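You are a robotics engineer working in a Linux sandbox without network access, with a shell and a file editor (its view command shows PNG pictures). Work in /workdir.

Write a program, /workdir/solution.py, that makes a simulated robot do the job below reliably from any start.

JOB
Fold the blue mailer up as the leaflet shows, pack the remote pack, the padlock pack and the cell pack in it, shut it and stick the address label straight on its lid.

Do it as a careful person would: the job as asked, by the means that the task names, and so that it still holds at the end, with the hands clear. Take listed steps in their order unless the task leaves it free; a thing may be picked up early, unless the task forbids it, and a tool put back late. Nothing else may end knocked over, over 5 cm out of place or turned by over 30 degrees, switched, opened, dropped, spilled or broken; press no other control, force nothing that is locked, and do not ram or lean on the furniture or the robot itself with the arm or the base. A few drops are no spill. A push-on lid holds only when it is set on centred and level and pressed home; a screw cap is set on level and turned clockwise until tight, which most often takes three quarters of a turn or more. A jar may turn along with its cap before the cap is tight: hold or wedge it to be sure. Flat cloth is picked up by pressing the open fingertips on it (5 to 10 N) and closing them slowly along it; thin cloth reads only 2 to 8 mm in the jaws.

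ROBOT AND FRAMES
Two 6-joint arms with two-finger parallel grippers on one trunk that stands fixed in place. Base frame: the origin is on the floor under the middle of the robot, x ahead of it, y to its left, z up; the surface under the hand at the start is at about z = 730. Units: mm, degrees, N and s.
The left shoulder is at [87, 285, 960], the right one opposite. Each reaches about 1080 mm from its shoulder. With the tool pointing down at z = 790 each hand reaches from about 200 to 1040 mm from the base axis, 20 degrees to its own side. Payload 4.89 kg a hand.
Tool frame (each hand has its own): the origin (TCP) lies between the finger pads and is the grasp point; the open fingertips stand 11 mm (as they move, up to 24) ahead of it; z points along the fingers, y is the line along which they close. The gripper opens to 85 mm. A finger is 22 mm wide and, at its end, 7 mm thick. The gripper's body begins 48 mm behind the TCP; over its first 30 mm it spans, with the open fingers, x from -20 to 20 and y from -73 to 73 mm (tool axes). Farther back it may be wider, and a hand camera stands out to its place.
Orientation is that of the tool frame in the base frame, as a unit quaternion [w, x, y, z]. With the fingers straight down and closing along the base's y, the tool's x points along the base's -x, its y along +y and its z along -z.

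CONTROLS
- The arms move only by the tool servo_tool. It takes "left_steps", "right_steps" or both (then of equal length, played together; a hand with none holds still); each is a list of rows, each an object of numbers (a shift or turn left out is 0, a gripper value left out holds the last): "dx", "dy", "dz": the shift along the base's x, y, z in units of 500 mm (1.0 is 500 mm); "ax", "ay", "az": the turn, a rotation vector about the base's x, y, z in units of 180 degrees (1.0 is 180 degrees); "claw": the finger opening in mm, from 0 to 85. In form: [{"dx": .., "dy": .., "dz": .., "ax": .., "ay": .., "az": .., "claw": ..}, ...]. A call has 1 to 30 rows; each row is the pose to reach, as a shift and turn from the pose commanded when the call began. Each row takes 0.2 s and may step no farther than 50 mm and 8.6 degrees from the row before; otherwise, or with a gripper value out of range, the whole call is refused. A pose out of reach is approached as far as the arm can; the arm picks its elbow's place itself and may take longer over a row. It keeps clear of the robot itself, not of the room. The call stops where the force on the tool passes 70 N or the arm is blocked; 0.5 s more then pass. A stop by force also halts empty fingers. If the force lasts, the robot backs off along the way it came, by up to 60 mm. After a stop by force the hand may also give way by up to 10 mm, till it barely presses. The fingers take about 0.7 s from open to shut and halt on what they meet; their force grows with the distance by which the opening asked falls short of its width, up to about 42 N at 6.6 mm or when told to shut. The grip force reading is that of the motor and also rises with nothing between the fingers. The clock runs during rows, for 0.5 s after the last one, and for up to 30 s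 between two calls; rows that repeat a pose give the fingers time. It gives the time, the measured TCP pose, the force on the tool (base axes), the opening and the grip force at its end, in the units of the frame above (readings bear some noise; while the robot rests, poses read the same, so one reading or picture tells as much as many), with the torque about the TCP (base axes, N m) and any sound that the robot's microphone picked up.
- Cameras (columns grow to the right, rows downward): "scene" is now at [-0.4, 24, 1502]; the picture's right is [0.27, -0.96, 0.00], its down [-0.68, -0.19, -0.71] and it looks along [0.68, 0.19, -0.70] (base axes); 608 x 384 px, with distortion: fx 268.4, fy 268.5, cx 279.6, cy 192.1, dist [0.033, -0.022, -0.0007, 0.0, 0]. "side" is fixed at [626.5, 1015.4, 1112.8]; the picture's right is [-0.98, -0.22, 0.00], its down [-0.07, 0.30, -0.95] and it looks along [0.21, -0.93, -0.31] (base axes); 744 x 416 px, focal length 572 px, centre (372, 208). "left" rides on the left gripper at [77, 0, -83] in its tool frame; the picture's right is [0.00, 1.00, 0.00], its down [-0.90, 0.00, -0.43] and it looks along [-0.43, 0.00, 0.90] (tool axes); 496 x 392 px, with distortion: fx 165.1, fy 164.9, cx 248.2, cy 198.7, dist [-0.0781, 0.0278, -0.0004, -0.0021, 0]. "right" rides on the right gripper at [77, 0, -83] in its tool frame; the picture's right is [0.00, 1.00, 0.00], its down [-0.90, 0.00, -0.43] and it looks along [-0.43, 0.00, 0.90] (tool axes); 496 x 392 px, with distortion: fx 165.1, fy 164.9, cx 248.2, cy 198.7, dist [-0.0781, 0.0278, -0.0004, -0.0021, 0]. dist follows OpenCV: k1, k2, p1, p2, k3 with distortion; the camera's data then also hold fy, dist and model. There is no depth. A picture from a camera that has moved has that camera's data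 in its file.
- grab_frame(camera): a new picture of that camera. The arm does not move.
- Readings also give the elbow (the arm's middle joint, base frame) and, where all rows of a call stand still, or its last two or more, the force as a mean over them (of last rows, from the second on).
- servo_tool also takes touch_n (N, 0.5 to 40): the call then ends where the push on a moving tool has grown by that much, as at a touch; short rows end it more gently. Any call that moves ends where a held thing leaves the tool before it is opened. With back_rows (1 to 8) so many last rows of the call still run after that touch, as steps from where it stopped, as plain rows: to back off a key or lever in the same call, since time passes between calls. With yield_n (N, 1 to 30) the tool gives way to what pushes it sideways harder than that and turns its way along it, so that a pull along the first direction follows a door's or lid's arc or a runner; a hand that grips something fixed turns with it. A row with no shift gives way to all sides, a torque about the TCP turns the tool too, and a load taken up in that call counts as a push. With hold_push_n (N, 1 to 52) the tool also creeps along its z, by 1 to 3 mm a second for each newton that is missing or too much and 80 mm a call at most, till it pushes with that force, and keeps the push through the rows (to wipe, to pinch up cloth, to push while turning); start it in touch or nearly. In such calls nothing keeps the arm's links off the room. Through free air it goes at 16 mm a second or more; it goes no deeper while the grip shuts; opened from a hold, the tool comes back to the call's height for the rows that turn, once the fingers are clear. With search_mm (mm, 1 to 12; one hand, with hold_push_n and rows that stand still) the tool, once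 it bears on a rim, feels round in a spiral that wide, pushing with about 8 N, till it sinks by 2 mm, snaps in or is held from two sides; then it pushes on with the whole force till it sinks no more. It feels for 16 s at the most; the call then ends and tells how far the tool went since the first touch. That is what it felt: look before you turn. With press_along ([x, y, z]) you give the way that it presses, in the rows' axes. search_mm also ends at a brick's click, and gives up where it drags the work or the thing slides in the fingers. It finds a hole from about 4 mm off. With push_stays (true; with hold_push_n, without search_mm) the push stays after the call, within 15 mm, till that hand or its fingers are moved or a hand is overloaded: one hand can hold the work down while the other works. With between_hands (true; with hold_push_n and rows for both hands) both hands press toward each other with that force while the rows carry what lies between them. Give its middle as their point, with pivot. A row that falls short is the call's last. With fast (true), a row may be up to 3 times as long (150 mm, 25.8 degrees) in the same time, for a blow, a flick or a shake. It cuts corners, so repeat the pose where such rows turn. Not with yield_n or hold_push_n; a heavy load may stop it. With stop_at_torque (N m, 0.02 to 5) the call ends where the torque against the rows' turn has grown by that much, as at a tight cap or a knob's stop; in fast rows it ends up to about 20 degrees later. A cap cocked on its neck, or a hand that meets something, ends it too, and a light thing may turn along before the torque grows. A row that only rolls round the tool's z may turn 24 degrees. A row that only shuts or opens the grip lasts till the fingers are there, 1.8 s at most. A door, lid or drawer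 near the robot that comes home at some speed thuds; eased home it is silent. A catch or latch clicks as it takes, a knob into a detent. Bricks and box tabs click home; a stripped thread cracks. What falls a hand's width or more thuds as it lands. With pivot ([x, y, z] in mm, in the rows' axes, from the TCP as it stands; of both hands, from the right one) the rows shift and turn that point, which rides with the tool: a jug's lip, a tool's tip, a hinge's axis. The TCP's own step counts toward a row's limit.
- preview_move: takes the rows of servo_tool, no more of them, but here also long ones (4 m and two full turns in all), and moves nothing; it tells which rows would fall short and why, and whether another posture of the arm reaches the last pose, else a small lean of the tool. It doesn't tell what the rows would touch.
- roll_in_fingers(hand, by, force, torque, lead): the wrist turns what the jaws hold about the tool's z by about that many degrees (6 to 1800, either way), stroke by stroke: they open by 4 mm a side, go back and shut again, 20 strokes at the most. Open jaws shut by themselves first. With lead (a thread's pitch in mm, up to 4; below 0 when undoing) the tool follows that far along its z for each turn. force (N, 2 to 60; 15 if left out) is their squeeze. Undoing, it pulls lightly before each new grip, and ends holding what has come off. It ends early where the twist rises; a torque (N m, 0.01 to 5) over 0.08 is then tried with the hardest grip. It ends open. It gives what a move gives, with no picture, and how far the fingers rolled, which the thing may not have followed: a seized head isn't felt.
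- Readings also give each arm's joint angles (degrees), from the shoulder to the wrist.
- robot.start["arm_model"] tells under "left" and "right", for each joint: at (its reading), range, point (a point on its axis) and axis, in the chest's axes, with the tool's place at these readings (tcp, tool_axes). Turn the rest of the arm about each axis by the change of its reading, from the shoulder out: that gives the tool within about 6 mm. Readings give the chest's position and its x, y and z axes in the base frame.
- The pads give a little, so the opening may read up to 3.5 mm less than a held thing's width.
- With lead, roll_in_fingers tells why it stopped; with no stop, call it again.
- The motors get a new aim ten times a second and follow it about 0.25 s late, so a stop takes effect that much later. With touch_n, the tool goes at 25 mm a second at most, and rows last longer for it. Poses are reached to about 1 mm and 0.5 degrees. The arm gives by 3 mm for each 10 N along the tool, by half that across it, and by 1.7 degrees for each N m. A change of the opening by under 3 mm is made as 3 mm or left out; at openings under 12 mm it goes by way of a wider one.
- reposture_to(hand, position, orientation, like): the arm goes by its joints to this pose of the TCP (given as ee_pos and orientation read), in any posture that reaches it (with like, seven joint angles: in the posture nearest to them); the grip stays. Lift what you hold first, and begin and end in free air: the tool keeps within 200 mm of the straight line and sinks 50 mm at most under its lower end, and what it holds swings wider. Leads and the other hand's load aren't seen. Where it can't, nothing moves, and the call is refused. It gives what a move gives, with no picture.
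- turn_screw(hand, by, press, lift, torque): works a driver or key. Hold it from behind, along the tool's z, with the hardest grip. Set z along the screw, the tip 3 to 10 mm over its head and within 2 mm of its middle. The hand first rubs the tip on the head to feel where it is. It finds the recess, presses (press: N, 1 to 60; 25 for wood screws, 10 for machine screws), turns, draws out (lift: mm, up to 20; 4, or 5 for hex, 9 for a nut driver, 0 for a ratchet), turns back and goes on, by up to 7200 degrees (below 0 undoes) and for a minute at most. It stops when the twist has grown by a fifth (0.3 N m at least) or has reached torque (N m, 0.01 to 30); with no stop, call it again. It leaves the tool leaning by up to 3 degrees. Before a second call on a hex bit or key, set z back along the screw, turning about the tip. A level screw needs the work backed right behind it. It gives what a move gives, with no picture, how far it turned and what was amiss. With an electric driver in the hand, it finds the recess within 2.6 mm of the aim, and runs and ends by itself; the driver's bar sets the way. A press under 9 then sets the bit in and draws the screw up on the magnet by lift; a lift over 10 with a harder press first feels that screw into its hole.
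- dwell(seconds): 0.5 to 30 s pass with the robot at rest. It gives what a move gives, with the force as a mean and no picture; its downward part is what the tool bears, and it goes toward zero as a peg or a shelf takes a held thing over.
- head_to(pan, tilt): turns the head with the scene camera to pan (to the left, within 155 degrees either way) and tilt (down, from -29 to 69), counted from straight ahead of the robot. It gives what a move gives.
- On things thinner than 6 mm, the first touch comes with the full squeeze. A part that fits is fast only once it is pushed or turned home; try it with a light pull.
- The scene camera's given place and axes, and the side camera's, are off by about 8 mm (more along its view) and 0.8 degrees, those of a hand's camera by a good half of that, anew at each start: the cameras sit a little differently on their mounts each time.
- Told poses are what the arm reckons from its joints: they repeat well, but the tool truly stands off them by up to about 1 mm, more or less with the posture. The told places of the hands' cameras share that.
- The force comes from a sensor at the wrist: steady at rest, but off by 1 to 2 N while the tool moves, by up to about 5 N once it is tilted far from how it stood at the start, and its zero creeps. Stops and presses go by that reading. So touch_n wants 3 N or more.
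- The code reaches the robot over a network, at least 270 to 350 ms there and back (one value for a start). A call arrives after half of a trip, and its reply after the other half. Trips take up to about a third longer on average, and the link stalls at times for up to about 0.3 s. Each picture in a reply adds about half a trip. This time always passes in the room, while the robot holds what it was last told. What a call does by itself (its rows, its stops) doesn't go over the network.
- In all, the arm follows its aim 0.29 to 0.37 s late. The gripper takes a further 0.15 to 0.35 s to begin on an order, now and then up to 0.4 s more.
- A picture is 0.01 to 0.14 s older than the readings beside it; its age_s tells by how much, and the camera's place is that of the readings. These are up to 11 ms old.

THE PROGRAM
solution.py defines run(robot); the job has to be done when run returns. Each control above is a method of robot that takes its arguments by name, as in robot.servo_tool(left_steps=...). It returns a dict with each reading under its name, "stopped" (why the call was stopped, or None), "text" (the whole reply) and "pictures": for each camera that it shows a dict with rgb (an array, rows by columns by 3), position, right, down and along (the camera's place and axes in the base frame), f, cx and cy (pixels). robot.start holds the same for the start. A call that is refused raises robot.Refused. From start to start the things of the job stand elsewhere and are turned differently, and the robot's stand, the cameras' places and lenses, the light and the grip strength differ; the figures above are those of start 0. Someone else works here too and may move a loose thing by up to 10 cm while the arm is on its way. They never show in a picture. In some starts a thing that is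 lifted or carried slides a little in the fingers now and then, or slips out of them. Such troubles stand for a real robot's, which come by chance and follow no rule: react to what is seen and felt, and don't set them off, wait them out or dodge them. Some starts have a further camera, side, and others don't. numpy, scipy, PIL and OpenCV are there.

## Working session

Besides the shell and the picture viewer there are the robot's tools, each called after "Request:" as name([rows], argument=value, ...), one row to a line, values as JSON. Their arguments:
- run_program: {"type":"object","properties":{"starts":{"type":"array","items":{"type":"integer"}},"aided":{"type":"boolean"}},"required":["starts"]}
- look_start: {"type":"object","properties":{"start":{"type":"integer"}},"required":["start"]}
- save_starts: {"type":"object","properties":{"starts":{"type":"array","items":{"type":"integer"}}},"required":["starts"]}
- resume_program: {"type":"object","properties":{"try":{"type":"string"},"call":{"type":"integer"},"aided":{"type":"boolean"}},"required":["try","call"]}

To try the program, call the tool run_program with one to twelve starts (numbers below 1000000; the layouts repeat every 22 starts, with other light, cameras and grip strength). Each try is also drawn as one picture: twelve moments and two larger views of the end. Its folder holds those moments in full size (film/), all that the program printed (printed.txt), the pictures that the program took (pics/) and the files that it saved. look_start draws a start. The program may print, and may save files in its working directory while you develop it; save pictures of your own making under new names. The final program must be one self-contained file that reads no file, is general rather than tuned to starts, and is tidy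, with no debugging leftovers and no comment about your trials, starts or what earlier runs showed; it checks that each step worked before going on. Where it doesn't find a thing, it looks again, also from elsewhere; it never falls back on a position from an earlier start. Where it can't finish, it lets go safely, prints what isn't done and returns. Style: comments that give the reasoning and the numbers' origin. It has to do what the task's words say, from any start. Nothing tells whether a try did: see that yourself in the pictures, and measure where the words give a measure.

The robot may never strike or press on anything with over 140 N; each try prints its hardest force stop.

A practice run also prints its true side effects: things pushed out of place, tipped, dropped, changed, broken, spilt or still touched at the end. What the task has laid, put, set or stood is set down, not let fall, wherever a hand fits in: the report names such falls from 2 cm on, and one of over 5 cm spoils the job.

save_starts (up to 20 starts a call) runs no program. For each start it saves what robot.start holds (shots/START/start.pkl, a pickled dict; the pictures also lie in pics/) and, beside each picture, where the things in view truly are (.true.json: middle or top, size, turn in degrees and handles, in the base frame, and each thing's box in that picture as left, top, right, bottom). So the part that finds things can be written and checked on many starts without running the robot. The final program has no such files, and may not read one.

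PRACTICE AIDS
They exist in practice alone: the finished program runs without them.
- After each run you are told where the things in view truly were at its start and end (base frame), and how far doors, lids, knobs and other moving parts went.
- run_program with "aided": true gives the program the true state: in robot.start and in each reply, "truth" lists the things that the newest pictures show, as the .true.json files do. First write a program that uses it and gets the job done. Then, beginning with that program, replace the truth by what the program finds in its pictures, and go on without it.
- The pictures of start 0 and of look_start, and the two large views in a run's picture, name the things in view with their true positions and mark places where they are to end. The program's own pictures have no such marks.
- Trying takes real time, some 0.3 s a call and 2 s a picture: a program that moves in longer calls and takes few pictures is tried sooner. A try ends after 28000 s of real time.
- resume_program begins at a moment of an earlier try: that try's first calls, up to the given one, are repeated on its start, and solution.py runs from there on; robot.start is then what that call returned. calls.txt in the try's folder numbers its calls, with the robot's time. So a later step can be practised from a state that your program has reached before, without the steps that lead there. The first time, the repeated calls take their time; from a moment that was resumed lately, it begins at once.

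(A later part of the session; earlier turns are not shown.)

```bash
cd /workdir && cat p/5_fold.py && cat w/x.py && cat w/build
```

```text
# ---------------------------------------------------------------- folding
# Creased board springs back to a little over half of the angle that it was bent to, so whatever has to stay
# up is either bent well past upright or held. One hand holds the light mailer while the other folds.
# Poses are written for a hand that works from the left; a mirrored frame makes them the right hand's.

ACROSS = rz(-90) @ DOWN     # fingers down and closing along u, the camera on the hand's own side
PINCH = 42                  # from the front crease to the ends of the fingers that hold the front wall
SEATED = 57                 # pressed to this height, with about 16 N, a side wall's strip lies level
FORK = 26                   # the flattest that the left wrist gets the fingers near the table's edge
OFF_LID = -18               # u of an upright hand: its wrist is 90 mm thick, and the lid's top may lean in to u = 37


def front_grip(frame, angle, opening=0, r=PINCH):
    """Fingers astride the front wall, which stands at this angle; the hand leans away from the other one."""
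    return frame.tip((-HALF_U - r * cosd(angle), 35, BOARD / 2 + r * sind(angle)),
                     ry(angle - 90) @ rx(-25) @ ACROSS, opening)


def wall_grip(frame, opening=0, z=32, v=90.1):
    """Fingers astride a finished side wall, leaning away from the lid."""
    return frame.tip((-5, v, z), ry(-15) @ DOWN, opening)


def beside(frame, place, lean, opening=0, y=0):
    """Fingers closing across a side wall and leaning outward; the point y of their ends is at place (v, w)."""
    return frame.tip((OFF_LID, *place), rx(-lean) @ DOWN, opening, (0, y, 0))


def under_side(frame, angle, r=112):
    """The shut fingers' upper edge under the unrolled side wall, r from its crease."""
    return beside(frame, (HALF_V, 1) + r * heading(angle) + BOARD / 2 * heading(angle - 90), 50, y=-7)


def round_hook(frame, angle, r=45, lean=50, opening=85):
    """The open jaws round a half-rolled side wall, the lower finger under it, r from its crease."""
    place = (HALF_V, BOARD / 2) + r * heading(angle) + BOARD / 2 * heading(angle - 90)
    return beside(frame, place, lean, opening, opening / 2)


def on_inner(bend):
    """(v, w) where a finger bears on the inner wall; the strip's crease takes the first of the bend."""
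    return (vec(HALF_V, 64.5) + STRIP * heading(90 + min(.85 * bend, 95)) + 45 * heading(90 + bend)
            + BOARD / 2 * heading(bend))


def astride(frame, bend, z):
    """One finger on the inner wall and the other behind the outer wall, at height z."""
    d = on_inner(bend) - (HALF_V + BOARD / 2, z)
    width = np.linalg.norm(d)
    return beside(frame, on_inner(bend), 180 - bearing(d) % 360, width, -width / 2)


def behind_back(frame, angle, r, v, slope=None):
    """The shut fingers' side against the outside of the back wall or of the lid above it."""
    slope = slope or np.interp(angle, [60, 100, 140], [22, 35, 48])
    forward, roll = np.interp(angle, [40, 85, 105, 140], [.12, -.2, -.2, .05]), np.interp(angle, [95, 140], [0, 50])
    R = pointing((forward, -cosd(slope), -sind(slope)), (-cosd(roll), 0, sind(roll)))
    out = vec(sind(angle), 0, -cosd(angle))
    gap = BOARD / 2 + 11 * abs(R[:, 0] @ out) + 7 * abs(R[:, 1] @ out)
    return frame.tip(vec(HALF_U + r * cosd(angle), v, BOARD / 2 + r * sind(angle)) + gap * out, R, 0)


def pressing(state, side, z):
    """The fingertips' edge on a flat side wall. The right arm is nearly stretched, so it leans toward its shoulder."""
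    v, turn = (110, 0) if side == LEFT else (135, 30)
    return Frame(state, side).tip((0, v, z), rz(turn) @ rx(-35) @ rz(90) @ DOWN, 40, (-11, 0, 0))


def fork(frame, u, z, opening):
    return frame.tip((u, 35, z), ry(FORK - 90) @ rx(-25) @ ACROSS, opening)


def lid_point(lid, short, out=BOARD / 2):
    """(u, w) of a point on the lid's outside, so far short of the tuck's crease."""
    return vec(HALF_U, WALL + BOARD / 2) + (LID - short) * heading(90 + lid) + out * heading(lid)


def one_finger(frame, place, tilt, opening, which):
    """The end of the FRONT or BACK finger at (u, w), in the middle of the mailer's width."""
    return frame.tip((place[0], 0, place[1]), ry(-tilt) @ ACROSS, opening, (0, which * opening / 2, 0))


def on_lid(frame, lid, tilt, opening=60, lift=0):
    return one_finger(frame, lid_point(lid, 31) + (0, lift), tilt, opening, BACK)


class Folding:
    """The leaflet's steps 2 to 7."""

    def __init__(self, scene):
        self.scene, self.arms = scene, scene.arms
        self.held = None        # the mailer's state when the holding hand took it
        self.done = set()       # the sides whose tabs have clicked, and the flaps that stay bent

    def holding(self, hand, **lifted):
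        return Frame({**self.held, **lifted}, hand)

    def expect(self, crease, low, high):
        if not low <= self.scene.box[crease] <= high:
            what = crease if isinstance(crease, str) else f'{NAME[crease[1]]} {crease[0]}'
            raise Trouble(f'the {what} panel stands at {self.scene.box[crease]:.0f} degrees')

    def check_grip(self, hand, thickness):
        if not -2.5 < self.arms.width(hand) - thickness < 4:
            raise Trouble(f'the {NAME[hand]} hand does not hold the mailer')

    # ---- holding

    def drag_to_edge(self):
        """Slide the flat blank under both hands till its front wall overhangs the table's edge."""
        arms, scene = self.arms, self.scene
        goal = scene.table.frame.state(78, scene.table.frame.local(placed(scene.home)[1])[1])
        for _ in range(5):
            scene.look(LEFT)
            if apart(scene.box, goal) < 14 and scene.table.frame.local(scene.frame().p)[0] < 82:
                return
            arms.move(RIGHT, standby(Frame(goal, RIGHT)))
            hands = [LEFT] + [RIGHT] * arms.reaches(RIGHT, [pressing(scene.box, RIGHT, z) for z in (60, -4)])

            def press(states, z, **options):
                arms.move(LEFT, *[[pressing(state, side, z) for state in states] for side in hands], **options)
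            press([scene.box], 60)
            press([scene.box], 9)
            press([scene.box], -4, step=4, wait=1)      # 7 mm into the board: the arms give, with about 10 N
            # The fingers slip on the board by nearly a third of their way, so they go that much farther.
            way = sliding(scene.box, goal, share=1 + min(.4, 35 / apart(scene.box, goal)))
            press(way, -4, step=10, turn=3, wait=1)
            press(way[-1:], 60)
            arms.move(RIGHT, standby(Frame(goal, RIGHT)))
            scene.box.update(goal)
        raise Trouble('the blank does not slide to the edge')

    def fork_front(self):
        """Take the flat front wall by its overhang, raising it to the fingers' slope as they shut."""
        arms, frame = self.arms, self.scene.frame()
        self.scene.box = {'front': 0, 'back': 0, 'lid': 0, **self.scene.box}
        u = -HALF_U - PINCH * cosd(FORK)
        arms.move(LEFT, [fork(frame, *p, 50) for p in ((-122, 90), (-122, 20), (-112, 11), (u, 3))])
        arms.move(LEFT, [fork(frame, u, 3, opening) for opening in (35, 18)], wait=2)
        arms.move(LEFT, [fork(frame, u, 12, 18), front_grip(frame, FORK, 18), front_grip(frame, FORK)], wait=3)
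        self.taken(LEFT, BOARD, lambda f: front_grip(f, FORK))
        self.scene.box['front'] = FORK

    def take_front(self):
        """Take the creased front wall as it stands, and hold it upright."""
        arms, frame, angle = self.arms, self.scene.frame(), self.scene.box['front']
        arms.move(LEFT, [front_grip(frame, angle, 30, r) for r in (110, 75, PINCH)])
        arms.move(LEFT, front_grip(frame, angle), wait=3)
        self.taken(LEFT, BOARD, lambda f: front_grip(f, angle))
        self.turn_front(90)

    def turn_front(self, angle):
        self.arms.move(LEFT, [front_grip(self.holding(LEFT), a) for a in span(self.scene.box['front'], angle, 7)])
        self.scene.box['front'] = angle

    def leave_front(self):
        frame, angle = self.holding(LEFT), self.scene.box['front']
        self.arms.move(LEFT, front_grip(frame, angle, 30), wait=2)
        self.arms.move(LEFT, [front_grip(frame, angle, 30, r) for r in (75, 110)] + [standby(frame)])

    def take_wall(self):
        arms, frame = self.arms, self.scene.frame(RIGHT)
        arms.move(RIGHT, [wall_grip(frame, 36, 110, 140), wall_grip(frame, 36, 92), wall_grip(frame, 36)])
        arms.move(RIGHT, wall_grip(frame), wait=3)
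        self.taken(RIGHT, STRIP + BOARD, wall_grip)

    def leave_wall(self, frame):
        self.arms.move(RIGHT, wall_grip(frame, 36), wait=2)
        self.arms.move(RIGHT, [wall_grip(frame, 36, 92), wall_grip(frame, 36, 130, 150), standby(frame)])

    def taken(self, hand, thickness, grip):
        """Check a new grip, and bring the mailer back to its place with it."""
        scene = self.scene
        self.check_grip(hand, thickness)
        if apart(scene.box, scene.home) > 8:
            way = [grip(Frame(state, hand)) for state in sliding(scene.box, scene.home)]
            self.arms.move(hand, way, step=12, turn=3)
            scene.box.update(scene.home)
        self.held = dict(scene.box)

    # ---- front and back

    def raise_ends(self):
        """Bend the back wall so far that it stays nearly upright by itself, then crease the front wall."""
        scene = self.scene
        if 'front' in scene.box:        # begun before
            scene.look(RIGHT, 'back', 'front')
        if scene.box.get('front', 0) < 32:
            self.drag_to_edge()
            self.fork_front()
            if scene.box['back'] < 25:
                self.swing_bottom()
                scene.look(RIGHT, 'back')
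                self.expect('back', 25, 75)
            if scene.box['back'] < 70:
                self.overbend_back()
                scene.look(RIGHT, 'back')
                self.expect('back', 70, 100)
            # The grip shifts as it bends the flat wall, so it is given up and later taken anew.
            self.turn_front(98)
            self.turn_front(54)
            self.leave_front()
            scene.look(RIGHT, 'front', 'back')
        self.expect('front', 32, 75)

    def swing_bottom(self):
        """No finger gets under the flat lid. So the right hand pins the lid and the left swings all the rest
        up about the back crease; laid down again, the lid stands off the table."""
        arms, left, right = self.arms, self.holding(LEFT), self.holding(RIGHT)

        def pin(u, v, z):
            return right.tip((u, v, z), pointing((.08, -sind(52), -cosd(52)), (0, 0, 1)), 0, (-11, 0, 0))

        def swung(angle):
            r = 2 * HALF_U + 2 * sind(min(angle, 90))
            wall = angle + np.interp(angle, [0, 70], [FORK, 0])
            u, w = vec(HALF_U, BOARD / 2) + (r * heading(angle) + PINCH * heading(wall)) * (-1, 1)
            return left.tip((u, 35, w), ry(wall - 90) @ rx(-25) @ ACROSS, 0)
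        arms.move(RIGHT, [pin(100, 110, 90), pin(140, 68, 25), pin(140, 68, 8)])
        arms.move(RIGHT, pin(140, 68, 0), step=4, wait=1)
        arms.move(LEFT, [swung(a) for a in span(0, 107, 7)], step=25, wait=1)
        arms.move(LEFT, [swung(a) for a in span(107, 45, 7)], step=25)
        arms.move(RIGHT, [pin(135, 80, 20), pin(135, 185, 50), pin(120, 200, 90)])
        arms.move(LEFT, [swung(a) for a in span(45, 0, 7)], step=25)
        self.check_grip(LEFT, BOARD)
        self.scene.box['back'] = 40

    def overbend_back(self):
        """Bend the back wall to 150 degrees, from where it springs back to 87. The side walls fold its flat ears
        back on the way."""
        arms, frame = self.arms, self.scene.frame(RIGHT)
        first = self.scene.box['back'] - 7

        def push(angle):        # first under the lid's wing, which stands highest, then on the wall itself
            return behind_back(frame, angle, np.interp(angle, [35, 60, 80, 105], [130, 110, 110, 50]),
                               np.interp(angle, [80, 105], [104, 68]))
        arms.move(RIGHT, [behind_back(frame, first + 20, 130, 190), behind_back(frame, first, 130, 155), push(first)])
        arms.move(RIGHT, [push(a) for a in span(first, 105, 5)], step=20)
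        arms.move(RIGHT, [push(a) for a in span(105, 136, 5)], step=12)
        for angle in (146, 152, 155, 158):      # the arm gives by the last 8 degrees
            arms.move(RIGHT, push(angle), step=3)
            if np.linalg.norm(arms.force(RIGHT)) > 20:      # 150 degrees take 14 N
                break
        arms.dwell(3)       # held bent, board creeps
        arms.move(RIGHT, [push(a) for a in span(angle, 105, 7)]
                  + [behind_back(frame, a, 50, 68, 35) for a in (100, 90, 80, 68)]
                  + [behind_back(frame, 68, 55, 175, 35)])
        self.scene.box.update({'back': 85, ('back ear', LEFT): -16, ('back ear', RIGHT): -16})

    def right_back(self):
        """The crease's friction holds the back wall anywhere from 75 to 87 degrees; leave it at the most, as
        under 83 its ear is in the way of the side wall's strip."""
        frame = self.scene.frame(RIGHT)

        def push(angle, v=104):
            return behind_back(frame, angle, 110, v)
        self.arms.move(RIGHT, [push(73, 200), push(48, 170), push(48)])
        self.arms.move(RIGHT, [push(a) for a in span(48, 98, 6)], step=20)
        self.arms.move(RIGHT, [push(a) for a in span(94, 76, 2)] + [push(64), push(64, 170), push(85, 200)], step=25)
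        self.arms.move(RIGHT, beside(frame, (195, 100), 35))        # round the wing's end

    # ---- sides

    def fold_ear(self, side, end):
        """Lead an ear round its crease to 170 degrees, from where it springs back to square."""
        arms, frame = self.arms, self.scene.frame(side)
        leaning = end == BACK and side == RIGHT     # that wall is still loose, and yields to a push high up
        wall, height, a, b, over = (86, 14, 37, 30, 4) if leaning else (89.5, 30, 34, 28, 2)
        up, inward = vec(end * cosd(wall), 0, sind(wall)), vec(-end * sind(wall), 0, cosd(wall))
        R = pointing(-cosd(35) * (vec(0, cosd(15), 0) + sind(15) * inward) - sind(35) * up, (-1, 0, 0))

        def at(out, ahead, lift=0):
            return frame.tip(vec(end * HALF_U, EAR_V + out, BOARD / 2 + lift) + height * up + ahead * inward, R, 0)
        arms.move(side, [at(85, -35, 25), at(a, -32)])
        arms.move(side, [at(a + 2, -15)] + [at(a * cosd(t) + 2, b * sind(t)) for t in range(0, 151, 15)]
                  + [at(4 - a, 15 - over)], step=11, wait=1)
        arms.move(side, [at(4 - a, b), at(-10, b + 8), at(40, b + 8), at(70, b + 8, 25)], step=30)
        self.scene.box['front ear' if end == FRONT else 'back ear', side] = 90

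    def lift_side(self, side, raised, lowered):
        """The holder raises this side off the table, the fingers go under it, and they lead it upright."""
        arms, frame = self.arms, self.scene.frame(side)

        def at(v, z):
            return beside(frame, (v, z), 50, y=-7)
        arms.move(side, [at(200, 130), at(250, 85), at(245, 26)], raised, step=30)
        arms.move(side, at(203, 26))
        arms.move(side, under_side(frame, 14), lowered, step=15, wait=1)
        arms.move(side, [under_side(frame, a) for a in span(20, 90, 5)], step=12, wait=1)

    def roll_side(self, side):
        """With the side wall upright against the ears, one finger backs it and the other leads the inner wall over."""
        arms, frame = self.arms, self.scene.frame(side)
        arms.move(side, [beside(frame, on_inner(0), 52, w, -w / 2 - 7) for w in (10, 20, 30, 40, 50, 60, 68)], wait=1)
        arms.move(side, [beside(frame, on_inner(bend), 52, 68, -34 - 7 * (bend < 40)) for bend in range(10, 51, 10)],
                  step=10)
        arms.move(side, astride(frame, 60, 42), wait=1)
        self.finish_roll(side, 70)

    def raise_and_roll(self, side):
        """Lead a side wall upright from where it has sprung back to, and roll it. After a roll that missed the slot
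        it has the shape of a hook, which the wide open jaws get round."""
        arms, frame = self.arms, self.scene.frame(side)
        if not self.scene.box.get(('strip', side)):
            arms.move(side, [under_side(frame, 35, 165), under_side(frame, 22, 150), under_side(frame, 22)])
            arms.move(side, [under_side(frame, a) for a in span(30, 90, 5)], step=12, wait=1)
            self.roll_side(side)
        else:
            arms.move(side, [round_hook(frame, 45, 150), round_hook(frame, 24, 110), round_hook(frame, 24)], step=25)
            arms.move(side, [round_hook(frame, a) for a in span(30, 90, 5)] + [round_hook(frame, 90, 42, 25)]
                      + [round_hook(frame, 90, 42, 25, opening) for opening in (77, 69, 61)], step=12, turn=5, wait=1)
            self.finish_roll(side, 100)

    def sprung_back(self, side):
        """Note the hook that a side wall becomes when it is let go before its tab holds."""
        self.scene.box.update({('outer', side): 40, ('strip', side): 50, ('inner', side): 46})

    def finish_roll(self, side, first):
        """Lead the inner wall down from this bend on, till a squeeze at the foot brings its tab to the slot."""
        arms, frame = self.arms, self.scene.frame(side)
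        self.sprung_back(side)
        way = (70, 43), (80, 43), (90, 43), (100, 42), (110, 40), (120, 37), (135, 33)
        arms.move(side, [astride(frame, bend, z) for bend, z in way if bend >= first], step=6, turn=5, wait=1)
        arms.move(side, beside(frame, (78, 9), 0, 34), step=8, wait=1)
        for opening in (26, 18, 10, 0):
            arms.move(side, beside(frame, (95 - max(opening, STRIP + BOARD) / 2, 9), 0, opening), wait=2)
        arms.dwell(2)
        arms.move(side, beside(frame, (90.1, 9), 0, 30), wait=2)
        arms.move(side, beside(frame, (90.1, 85), 0, 30))
        self.scene.box.update({('outer', side): 90, ('strip', side): 88, ('inner', side): 92})

    def press_side(self, side, depths):
        """Press on the strip, which drives the tab into its slot, till it clicks. The wall's top is at 66 mm
        and the arm gives 0.3 mm per newton, so 60 mm is a light press and 51 mm is one of 28 N."""
        arms, frame, clicks = self.arms, self.scene.frame(side), self.arms.clicks
        arms.move(side, [beside(frame, (88, z), 0) for z in (90, 72)], wait=3)
        for z in depths:
            arms.move(side, beside(frame, (88, z), 0), step=4, wait=1)
            if arms.clicks > clicks:
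                break
        arms.move(side, beside(frame, (88, 90), 0))

    def fold_right(self):
        arms, scene, outer = self.arms, self.scene, ('outer', RIGHT)
        scene.box.setdefault(outer, 0)
        scene.look(RIGHT, 'front', 'back', outer)
        self.take_front()
        if scene.box[outer] < 20:
            scene.look(RIGHT, 'back')
            self.fold_ear(RIGHT, FRONT)
            self.fold_ear(RIGHT, BACK)
            scene.look(RIGHT, 'back')

            # Lifted by its front wall, the mailer hangs level only with that wall at the crease's resting angle.
            def carried(angle, z):
                return front_grip(self.holding(LEFT, z=z, roll=-z / 7), angle)
            self.lift_side(RIGHT, [carried(70, 8), carried(50, 22), carried(42, 34)],
                           [carried(50, 12), carried(60, 0), carried(75, 0), carried(90, 0)])
            frame = scene.frame(RIGHT)
            arms.move(RIGHT, [under_side(frame, a) for a in span(80, 30, 10)] + [under_side(frame, 28, 150)], step=25)
            scene.box.update({outer: 40, 'back': 77})
            self.check_grip(LEFT, BOARD)
            scene.look(RIGHT, 'back', outer)
            self.expect(outer, 20, 60)
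        clicks = arms.clicks
        if scene.box[outer] < 75:
            self.right_back()
            self.raise_and_roll(RIGHT)
        self.latch(RIGHT, clicks)
        self.right_back()
        self.turn_front(93)
        self.turn_front(90)
        self.press_side(RIGHT, (SEATED,))
        self.leave_front()
        scene.box.update(front=89.5, back=89.5)
        scene.look(RIGHT, outer)
        self.expect(outer, 75, 110)
        scene.box[outer] = 90

    def latch(self, side, clicks):
        """Press on the rolled wall till its tab clicks, unless it has since `clicks` were counted."""
        if self.arms.clicks == clicks and side not in self.done:
            self.press_side(side, (60, 57, 54, 51))
            if self.arms.clicks == clicks:
                self.sprung_back(side)
                raise Trouble(f'the {NAME[side]} wall did not click home')
        self.done.add(side)

    def fold_left(self):
        arms, scene, outer = self.arms, self.scene, ('outer', LEFT)
        scene.box.setdefault(outer, 0)
        scene.look(LEFT, outer)
        self.take_wall()
        clicks = arms.clicks
        if scene.box[outer] < 20:
            scene.look(LEFT)
            self.fold_ear(LEFT, BACK)
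            self.fold_ear(LEFT, FRONT)
            scene.look(LEFT)

            def rolled(angle):      # about the right wall's foot
                return wall_grip(self.holding(RIGHT, z=HALF_V * sind(angle), roll=angle))
            clicks = arms.clicks
            self.lift_side(LEFT, [rolled(0), rolled(5), rolled(10)], [rolled(5), rolled(0)])
            self.roll_side(LEFT)
        elif scene.box[outer] < 75:
            scene.look(LEFT)
            self.raise_and_roll(LEFT)
        self.latch(LEFT, clicks)
        self.press_side(LEFT, (SEATED + 2,))
        self.leave_wall(self.holding(RIGHT))
        scene.look(LEFT, outer)
        self.expect(outer, 75, 110)
        scene.box[outer] = 90

    def bring_home(self):
        """Slide the open mailer back to the work place, if someone has moved it."""
        self.scene.look(LEFT)
        if apart(self.scene.box, self.scene.home) > 25:
            self.take_wall()
            self.leave_wall(self.holding(RIGHT))
            self.scene.look(LEFT)

    # ---- lid

    def fold_tuck(self):
        """Bend the tuck to 132 degrees, from where it springs back to about 75. The lid is leant back meanwhile,
        as the forearm would meet the table with the fingers any flatter than 80 degrees from the vertical."""
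        arms, frame = self.arms, self.scene.frame()

        def grip(tuck, lid, r=28, opening=0):
            place = (vec(HALF_U, 25, WALL + BOARD / 2) + LID * vec(-sind(lid), 0, cosd(lid))
                     + r * vec(-sind(lid + tuck), 0, cosd(lid + tuck)))
            return frame.tip(place, ry(-lid - tuck) @ rx(-30) @ ACROSS, opening)
        arms.move(LEFT, [frame.tip((15, 140, 290), rx(-30) @ ACROSS, 50), grip(0, 0, 95, 50), grip(0, 0, 28, 50)])
        arms.move(LEFT, grip(0, 0), wait=3)
        self.check_grip(LEFT, BOARD)
        arms.move(LEFT, [grip(t, np.interp(t, [55, 132], [0, -52])) for t in span(0, 132, 7)], wait=1)
        arms.dwell(3)
        arms.move(LEFT, [grip(*p) for p in np.linspace((132, -52), (80, -17), 8)])
        arms.move(LEFT, grip(80, -17, 28, 40), wait=2)
        arms.move(LEFT, grip(80, -17, 95, 40))
        self.scene.box.update(tuck=75, lid=-21)

    def fold_wing(self, side):
        """Lead a wing round with one finger and squeeze it toward the lid with both, to 160 degrees, from where it
        springs back to square. Under 88 degrees it would land on the side wall."""
        arms, frame = self.arms, self.scene.frame(side)
        lid = ry(-self.scene.box['lid'] - 1)
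        R = lid @ pointing((0, -cosd(28), -sind(28)), (0, 0, 1))

        def at(out, ahead, opening=60, back=0, lift=0):     # the front finger's corner, from the wing's crease
            return frame.tip(vec(HALF_U, WING_V, WALL + BOARD / 2) + lid @ vec(-ahead, out, 62 + lift), R, opening,
                             (11, opening / 2 + back, 0))
        arms.move(side, [at(110, 40, lift=50), at(90, -30, back=7, lift=30), at(85, -30, back=7), at(36, -22, back=7)])
        arms.move(side, [at(37 * cosd(a) + 1.5 * sind(a), 36 * sind(a) + 14 * sind(2 * a), back=7 * (a < 85))
                         for a in range(0, 91, 15)] + [at(-8, 34), at(-18, 30), at(-28, 28)], step=8)
        arms.move(side, [at(-30, 32, 34), at(-34, 24, 26), at(-42, 24, 26)], step=8, wait=2)
        arms.move(side, at(-42, 16, 18), wait=16)
        arms.move(side, [at(-34, 22, 34), at(-28, 33, 56)], wait=2)
        arms.move(side, [at(-5, 34), at(70, 34), at(90, 34, lift=60)], step=30)
        self.scene.box.update({('wing', side): 90, 'lid': -22})

    def fold_flaps(self):
        scene = self.scene
        if not {'tuck', ('wing', LEFT)} <= self.done:
            scene.look(RIGHT)
            self.take_wall()
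            if 'tuck' not in self.done:
                self.fold_tuck()
                self.confirm(LEFT, 'tuck', 50)
            self.fold_wing(LEFT)
            self.confirm(LEFT, ('wing', LEFT), 35)
            self.leave_wall(self.holding(RIGHT))
        scene.look(LEFT)
        scene.box['front'] = 90
        self.take_front()
        self.fold_wing(RIGHT)
        self.confirm(RIGHT, ('wing', RIGHT), 35)
        self.leave_front()

    def confirm(self, hand, crease, least):
        """Check by eye that a flap has stayed bent. Once it shows against the blue lid the picture tells no
        more, so the board's known spring gives its exact angle."""
        angle = self.scene.box[crease]
        self.scene.look(hand, crease)
        self.expect(crease, least, 120)
        self.scene.box[crease] = angle
        self.done.add(crease)

    def shut_lid(self):
        scene = self.scene
        scene.look(LEFT, 'lid')
        if scene.box['lid'] < 15 and apart(scene.box, scene.home) > 15:
            self.take_front()
            self.leave_front()
            scene.look(LEFT, 'lid')
        if scene.box['lid'] < 65:
            self.lead_lid()
        frame = scene.frame()
        # Pressing on a lid that is blocked works the mailer toward the table's edge, by 8 mm each time.
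        if scene.table.frame.local(frame.p)[0] < 55:
            raise Trouble('the mailer stands too near the edge')
        self.arms.move(LEFT, [on_lid(frame, lid, np.interp(lid, [77, 86], [15, 0])) for lid in (77, 80, 84, 88, 93)],
                       step=8, wait=2)
        self.arms.move(LEFT, on_lid(frame, 90, 0, lift=60))
        scene.box.update(lid=91, tuck=89)
        scene.look(LEFT, 'lid')
        self.expect('lid', 85, 100)

    def lead_lid(self):
        """The rear finger drives the lid and the front one keeps the tuck bent past square, till its edge is behind
        the front wall. The push down on the tuck keeps the mailer in place."""
        arms, scene = self.arms, self.scene
        frame, first, before = scene.frame(), scene.box['lid'] - 5, dict(scene.box)

        def on_tuck(lid, tuck, r, tilt=0, opening=None, lift=0):
            place = lid_point(lid, 0, 0) + r * heading(90 + lid + tuck) + BOARD / 2 * heading(lid + tuck)
            opening = opening or min(55, (lid_point(lid, 0) - place) @ heading(lid) / cosd(lid - tilt))
            return one_finger(frame, place + (0, lift), tilt, opening, FRONT)

        def spanning(lid, place):
            d = lid_point(lid, 32) - place
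            return one_finger(frame, place, bearing(d), np.linalg.norm(d), FRONT)
        arms.move(LEFT, [frame.tip((-20, 60, 260), ACROSS, 55)] + [on_tuck(first, 80, 24, 0, 55, z) for z in (40, 10)])
        arms.move(LEFT, [on_tuck(first + 2, 86, 24, 0, 55, 2), on_tuck(first + 6, 94, 25, 0, 55, 1),
                         on_tuck(first + 12, 98, 26, 0, 55)], step=6, wait=1)
        arms.move(LEFT, [on_tuck(lid, 100, 28, 0, 50) for lid in span(first + 15, 20, 5)], step=10, wait=1)
        arms.move(LEFT, [on_tuck(lid, np.interp(lid, [20, 48], [100, 114]), np.interp(lid, [20, 48], [28, 38]),
                                 np.interp(lid, [25, 60], [0, 22])) for lid in range(25, 51, 5)], step=10, wait=1)
        # With a wing caught on its wall the lid stays at 25 degrees, and going on would pull the mailer off the table.
        scene.box.update(lid=45, tuck=115)
        scene.look(RIGHT, 'lid')
        scene.box['tuck'] = 80
        if scene.box['lid'] < 35 or apart(scene.box, before) > 15:
            arms.grip(LEFT, 85)
            raise Trouble('a wing has caught on its wall')
        arms.move(LEFT, [spanning(lid, (u, w)) for lid, u, w in ((55, -39, 79), (60, -40, 75), (65, -42, 73),
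                                                                 (69, -44, 72), (73, -46, 71), (77, -49, 70))],
                  step=6, wait=1)
        arms.move(LEFT, [on_lid(frame, 77, 15, opening) for opening in (45, 60)], wait=1)

def CUSTOM(scene,folding,packing,labelling):
    arms=scene.arms; self=folding; self.held={**self.held,**scene.home}
    arms.aim={LEFT:standby(scene.frame()),RIGHT:wall_grip(self.holding(RIGHT))}; arms.resync([LEFT])
    arms.view(LEFT)
    def rolled(angle): return wall_grip(self.holding(RIGHT, z=HALF_V * sind(angle), roll=angle))
    self.lift_side(LEFT, [rolled(0), rolled(5), rolled(10)], [rolled(5), rolled(0)], 0)
    _m=arms.move
    def mv(*a,**k):
        r=_m(*a,**k); arms.view(LEFT); return r
    arms.move=mv
    self.roll_side(LEFT)
CALL=330
#!/bin/bash
# w/build -> final ; w/build dev "CHEAT=1;UPTO=99;RESUME=None" -> with logging
cd /workdir; cat p/[0-9]*.py > solution.py
if [ "$1" = dev ]; then cat w/dev.py >> solution.py; echo "CHEAT=0;UPTO=99;RESUME=None" >> solution.py; echo "$2" >> solution.py; fi
python -m pyflakes solution.py 2>/dev/null | head; python -c "import ast;ast.parse(open('solution.py').read())"
```

```bash
cd /workdir && wc -l p/* && ls w runs | head -150
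```

```text
   174 p/1_geo.py
   338 p/2_vision.py
   187 p/3_motion.py
   135 p/4_scene.py
   543 p/5_fold.py
   384 p/6_pack.py
   147 p/7_label.py
    36 p/8_run.py
  1944 total
runs:
003_start2
004_start2
005_start2
006_start2
007_start2
008_start2
009_start2
010_start2
011_start2
012_start2
013_start2
014_start2
015_start2
016_start2
017_start2
018_start2
019_start2
020_start2
021_start2
022_start2
023_start2
024_start2
025_start1
025_start12
025_start18
025_start20
025_start7
026_start2
027_start2
028_start2
029_start13
029_start19
029_start8
029_start9
030_start10
030_start11
030_start14
030_start17
030_start19
030_start21
030_start3
030_start7
031_start0
031_start13
031_start3
031_start8
032_start0
032_start13
032_start3
033_start1
033_start10
033_start13
033_start14
033_start19
033_start3
033_start5
033_start8
034_start8
035_start8
036_start1
036_start10
036_start13
036_start14
036_start15
036_start16
036_start2
036_start3
036_start4
036_start5
036_start6
036_start8
037_start3
038_start22
038_start23
038_start24
038_start28
038_start29
038_start31
038_start32
038_start33
038_start34
038_start37
038_start38
038_start39
039_start23
039_start28
039_start29
040_start28
040_start29
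041_start28
041_start29
042_start28
042_start29
042_start33
043_start28
043_start29
043_start33
044_start28
044_start29
044_start33
045_start29
046_start25
046_start26
046_start27
046_start30
046_start35
046_start36
046_start40
046_start41
046_start42
046_start43
046_start46
046_start56
047_start100
047_start101
047_start102
047_start103
047_start104
047_start105
047_start106
047_start107
047_start108
047_start109
047_start110
047_start111
048_start104
049_start104
050_start104
051_start104
052_start104
053_start104
054_start112
054_start113
054_start114
054_start115
054_start116
054_start117
054_start118
054_start119
054_start120
054_start121
054_start126
054_start130
055_start120
056_start120
057_start120
058_start120
059_start120
060_start122
```

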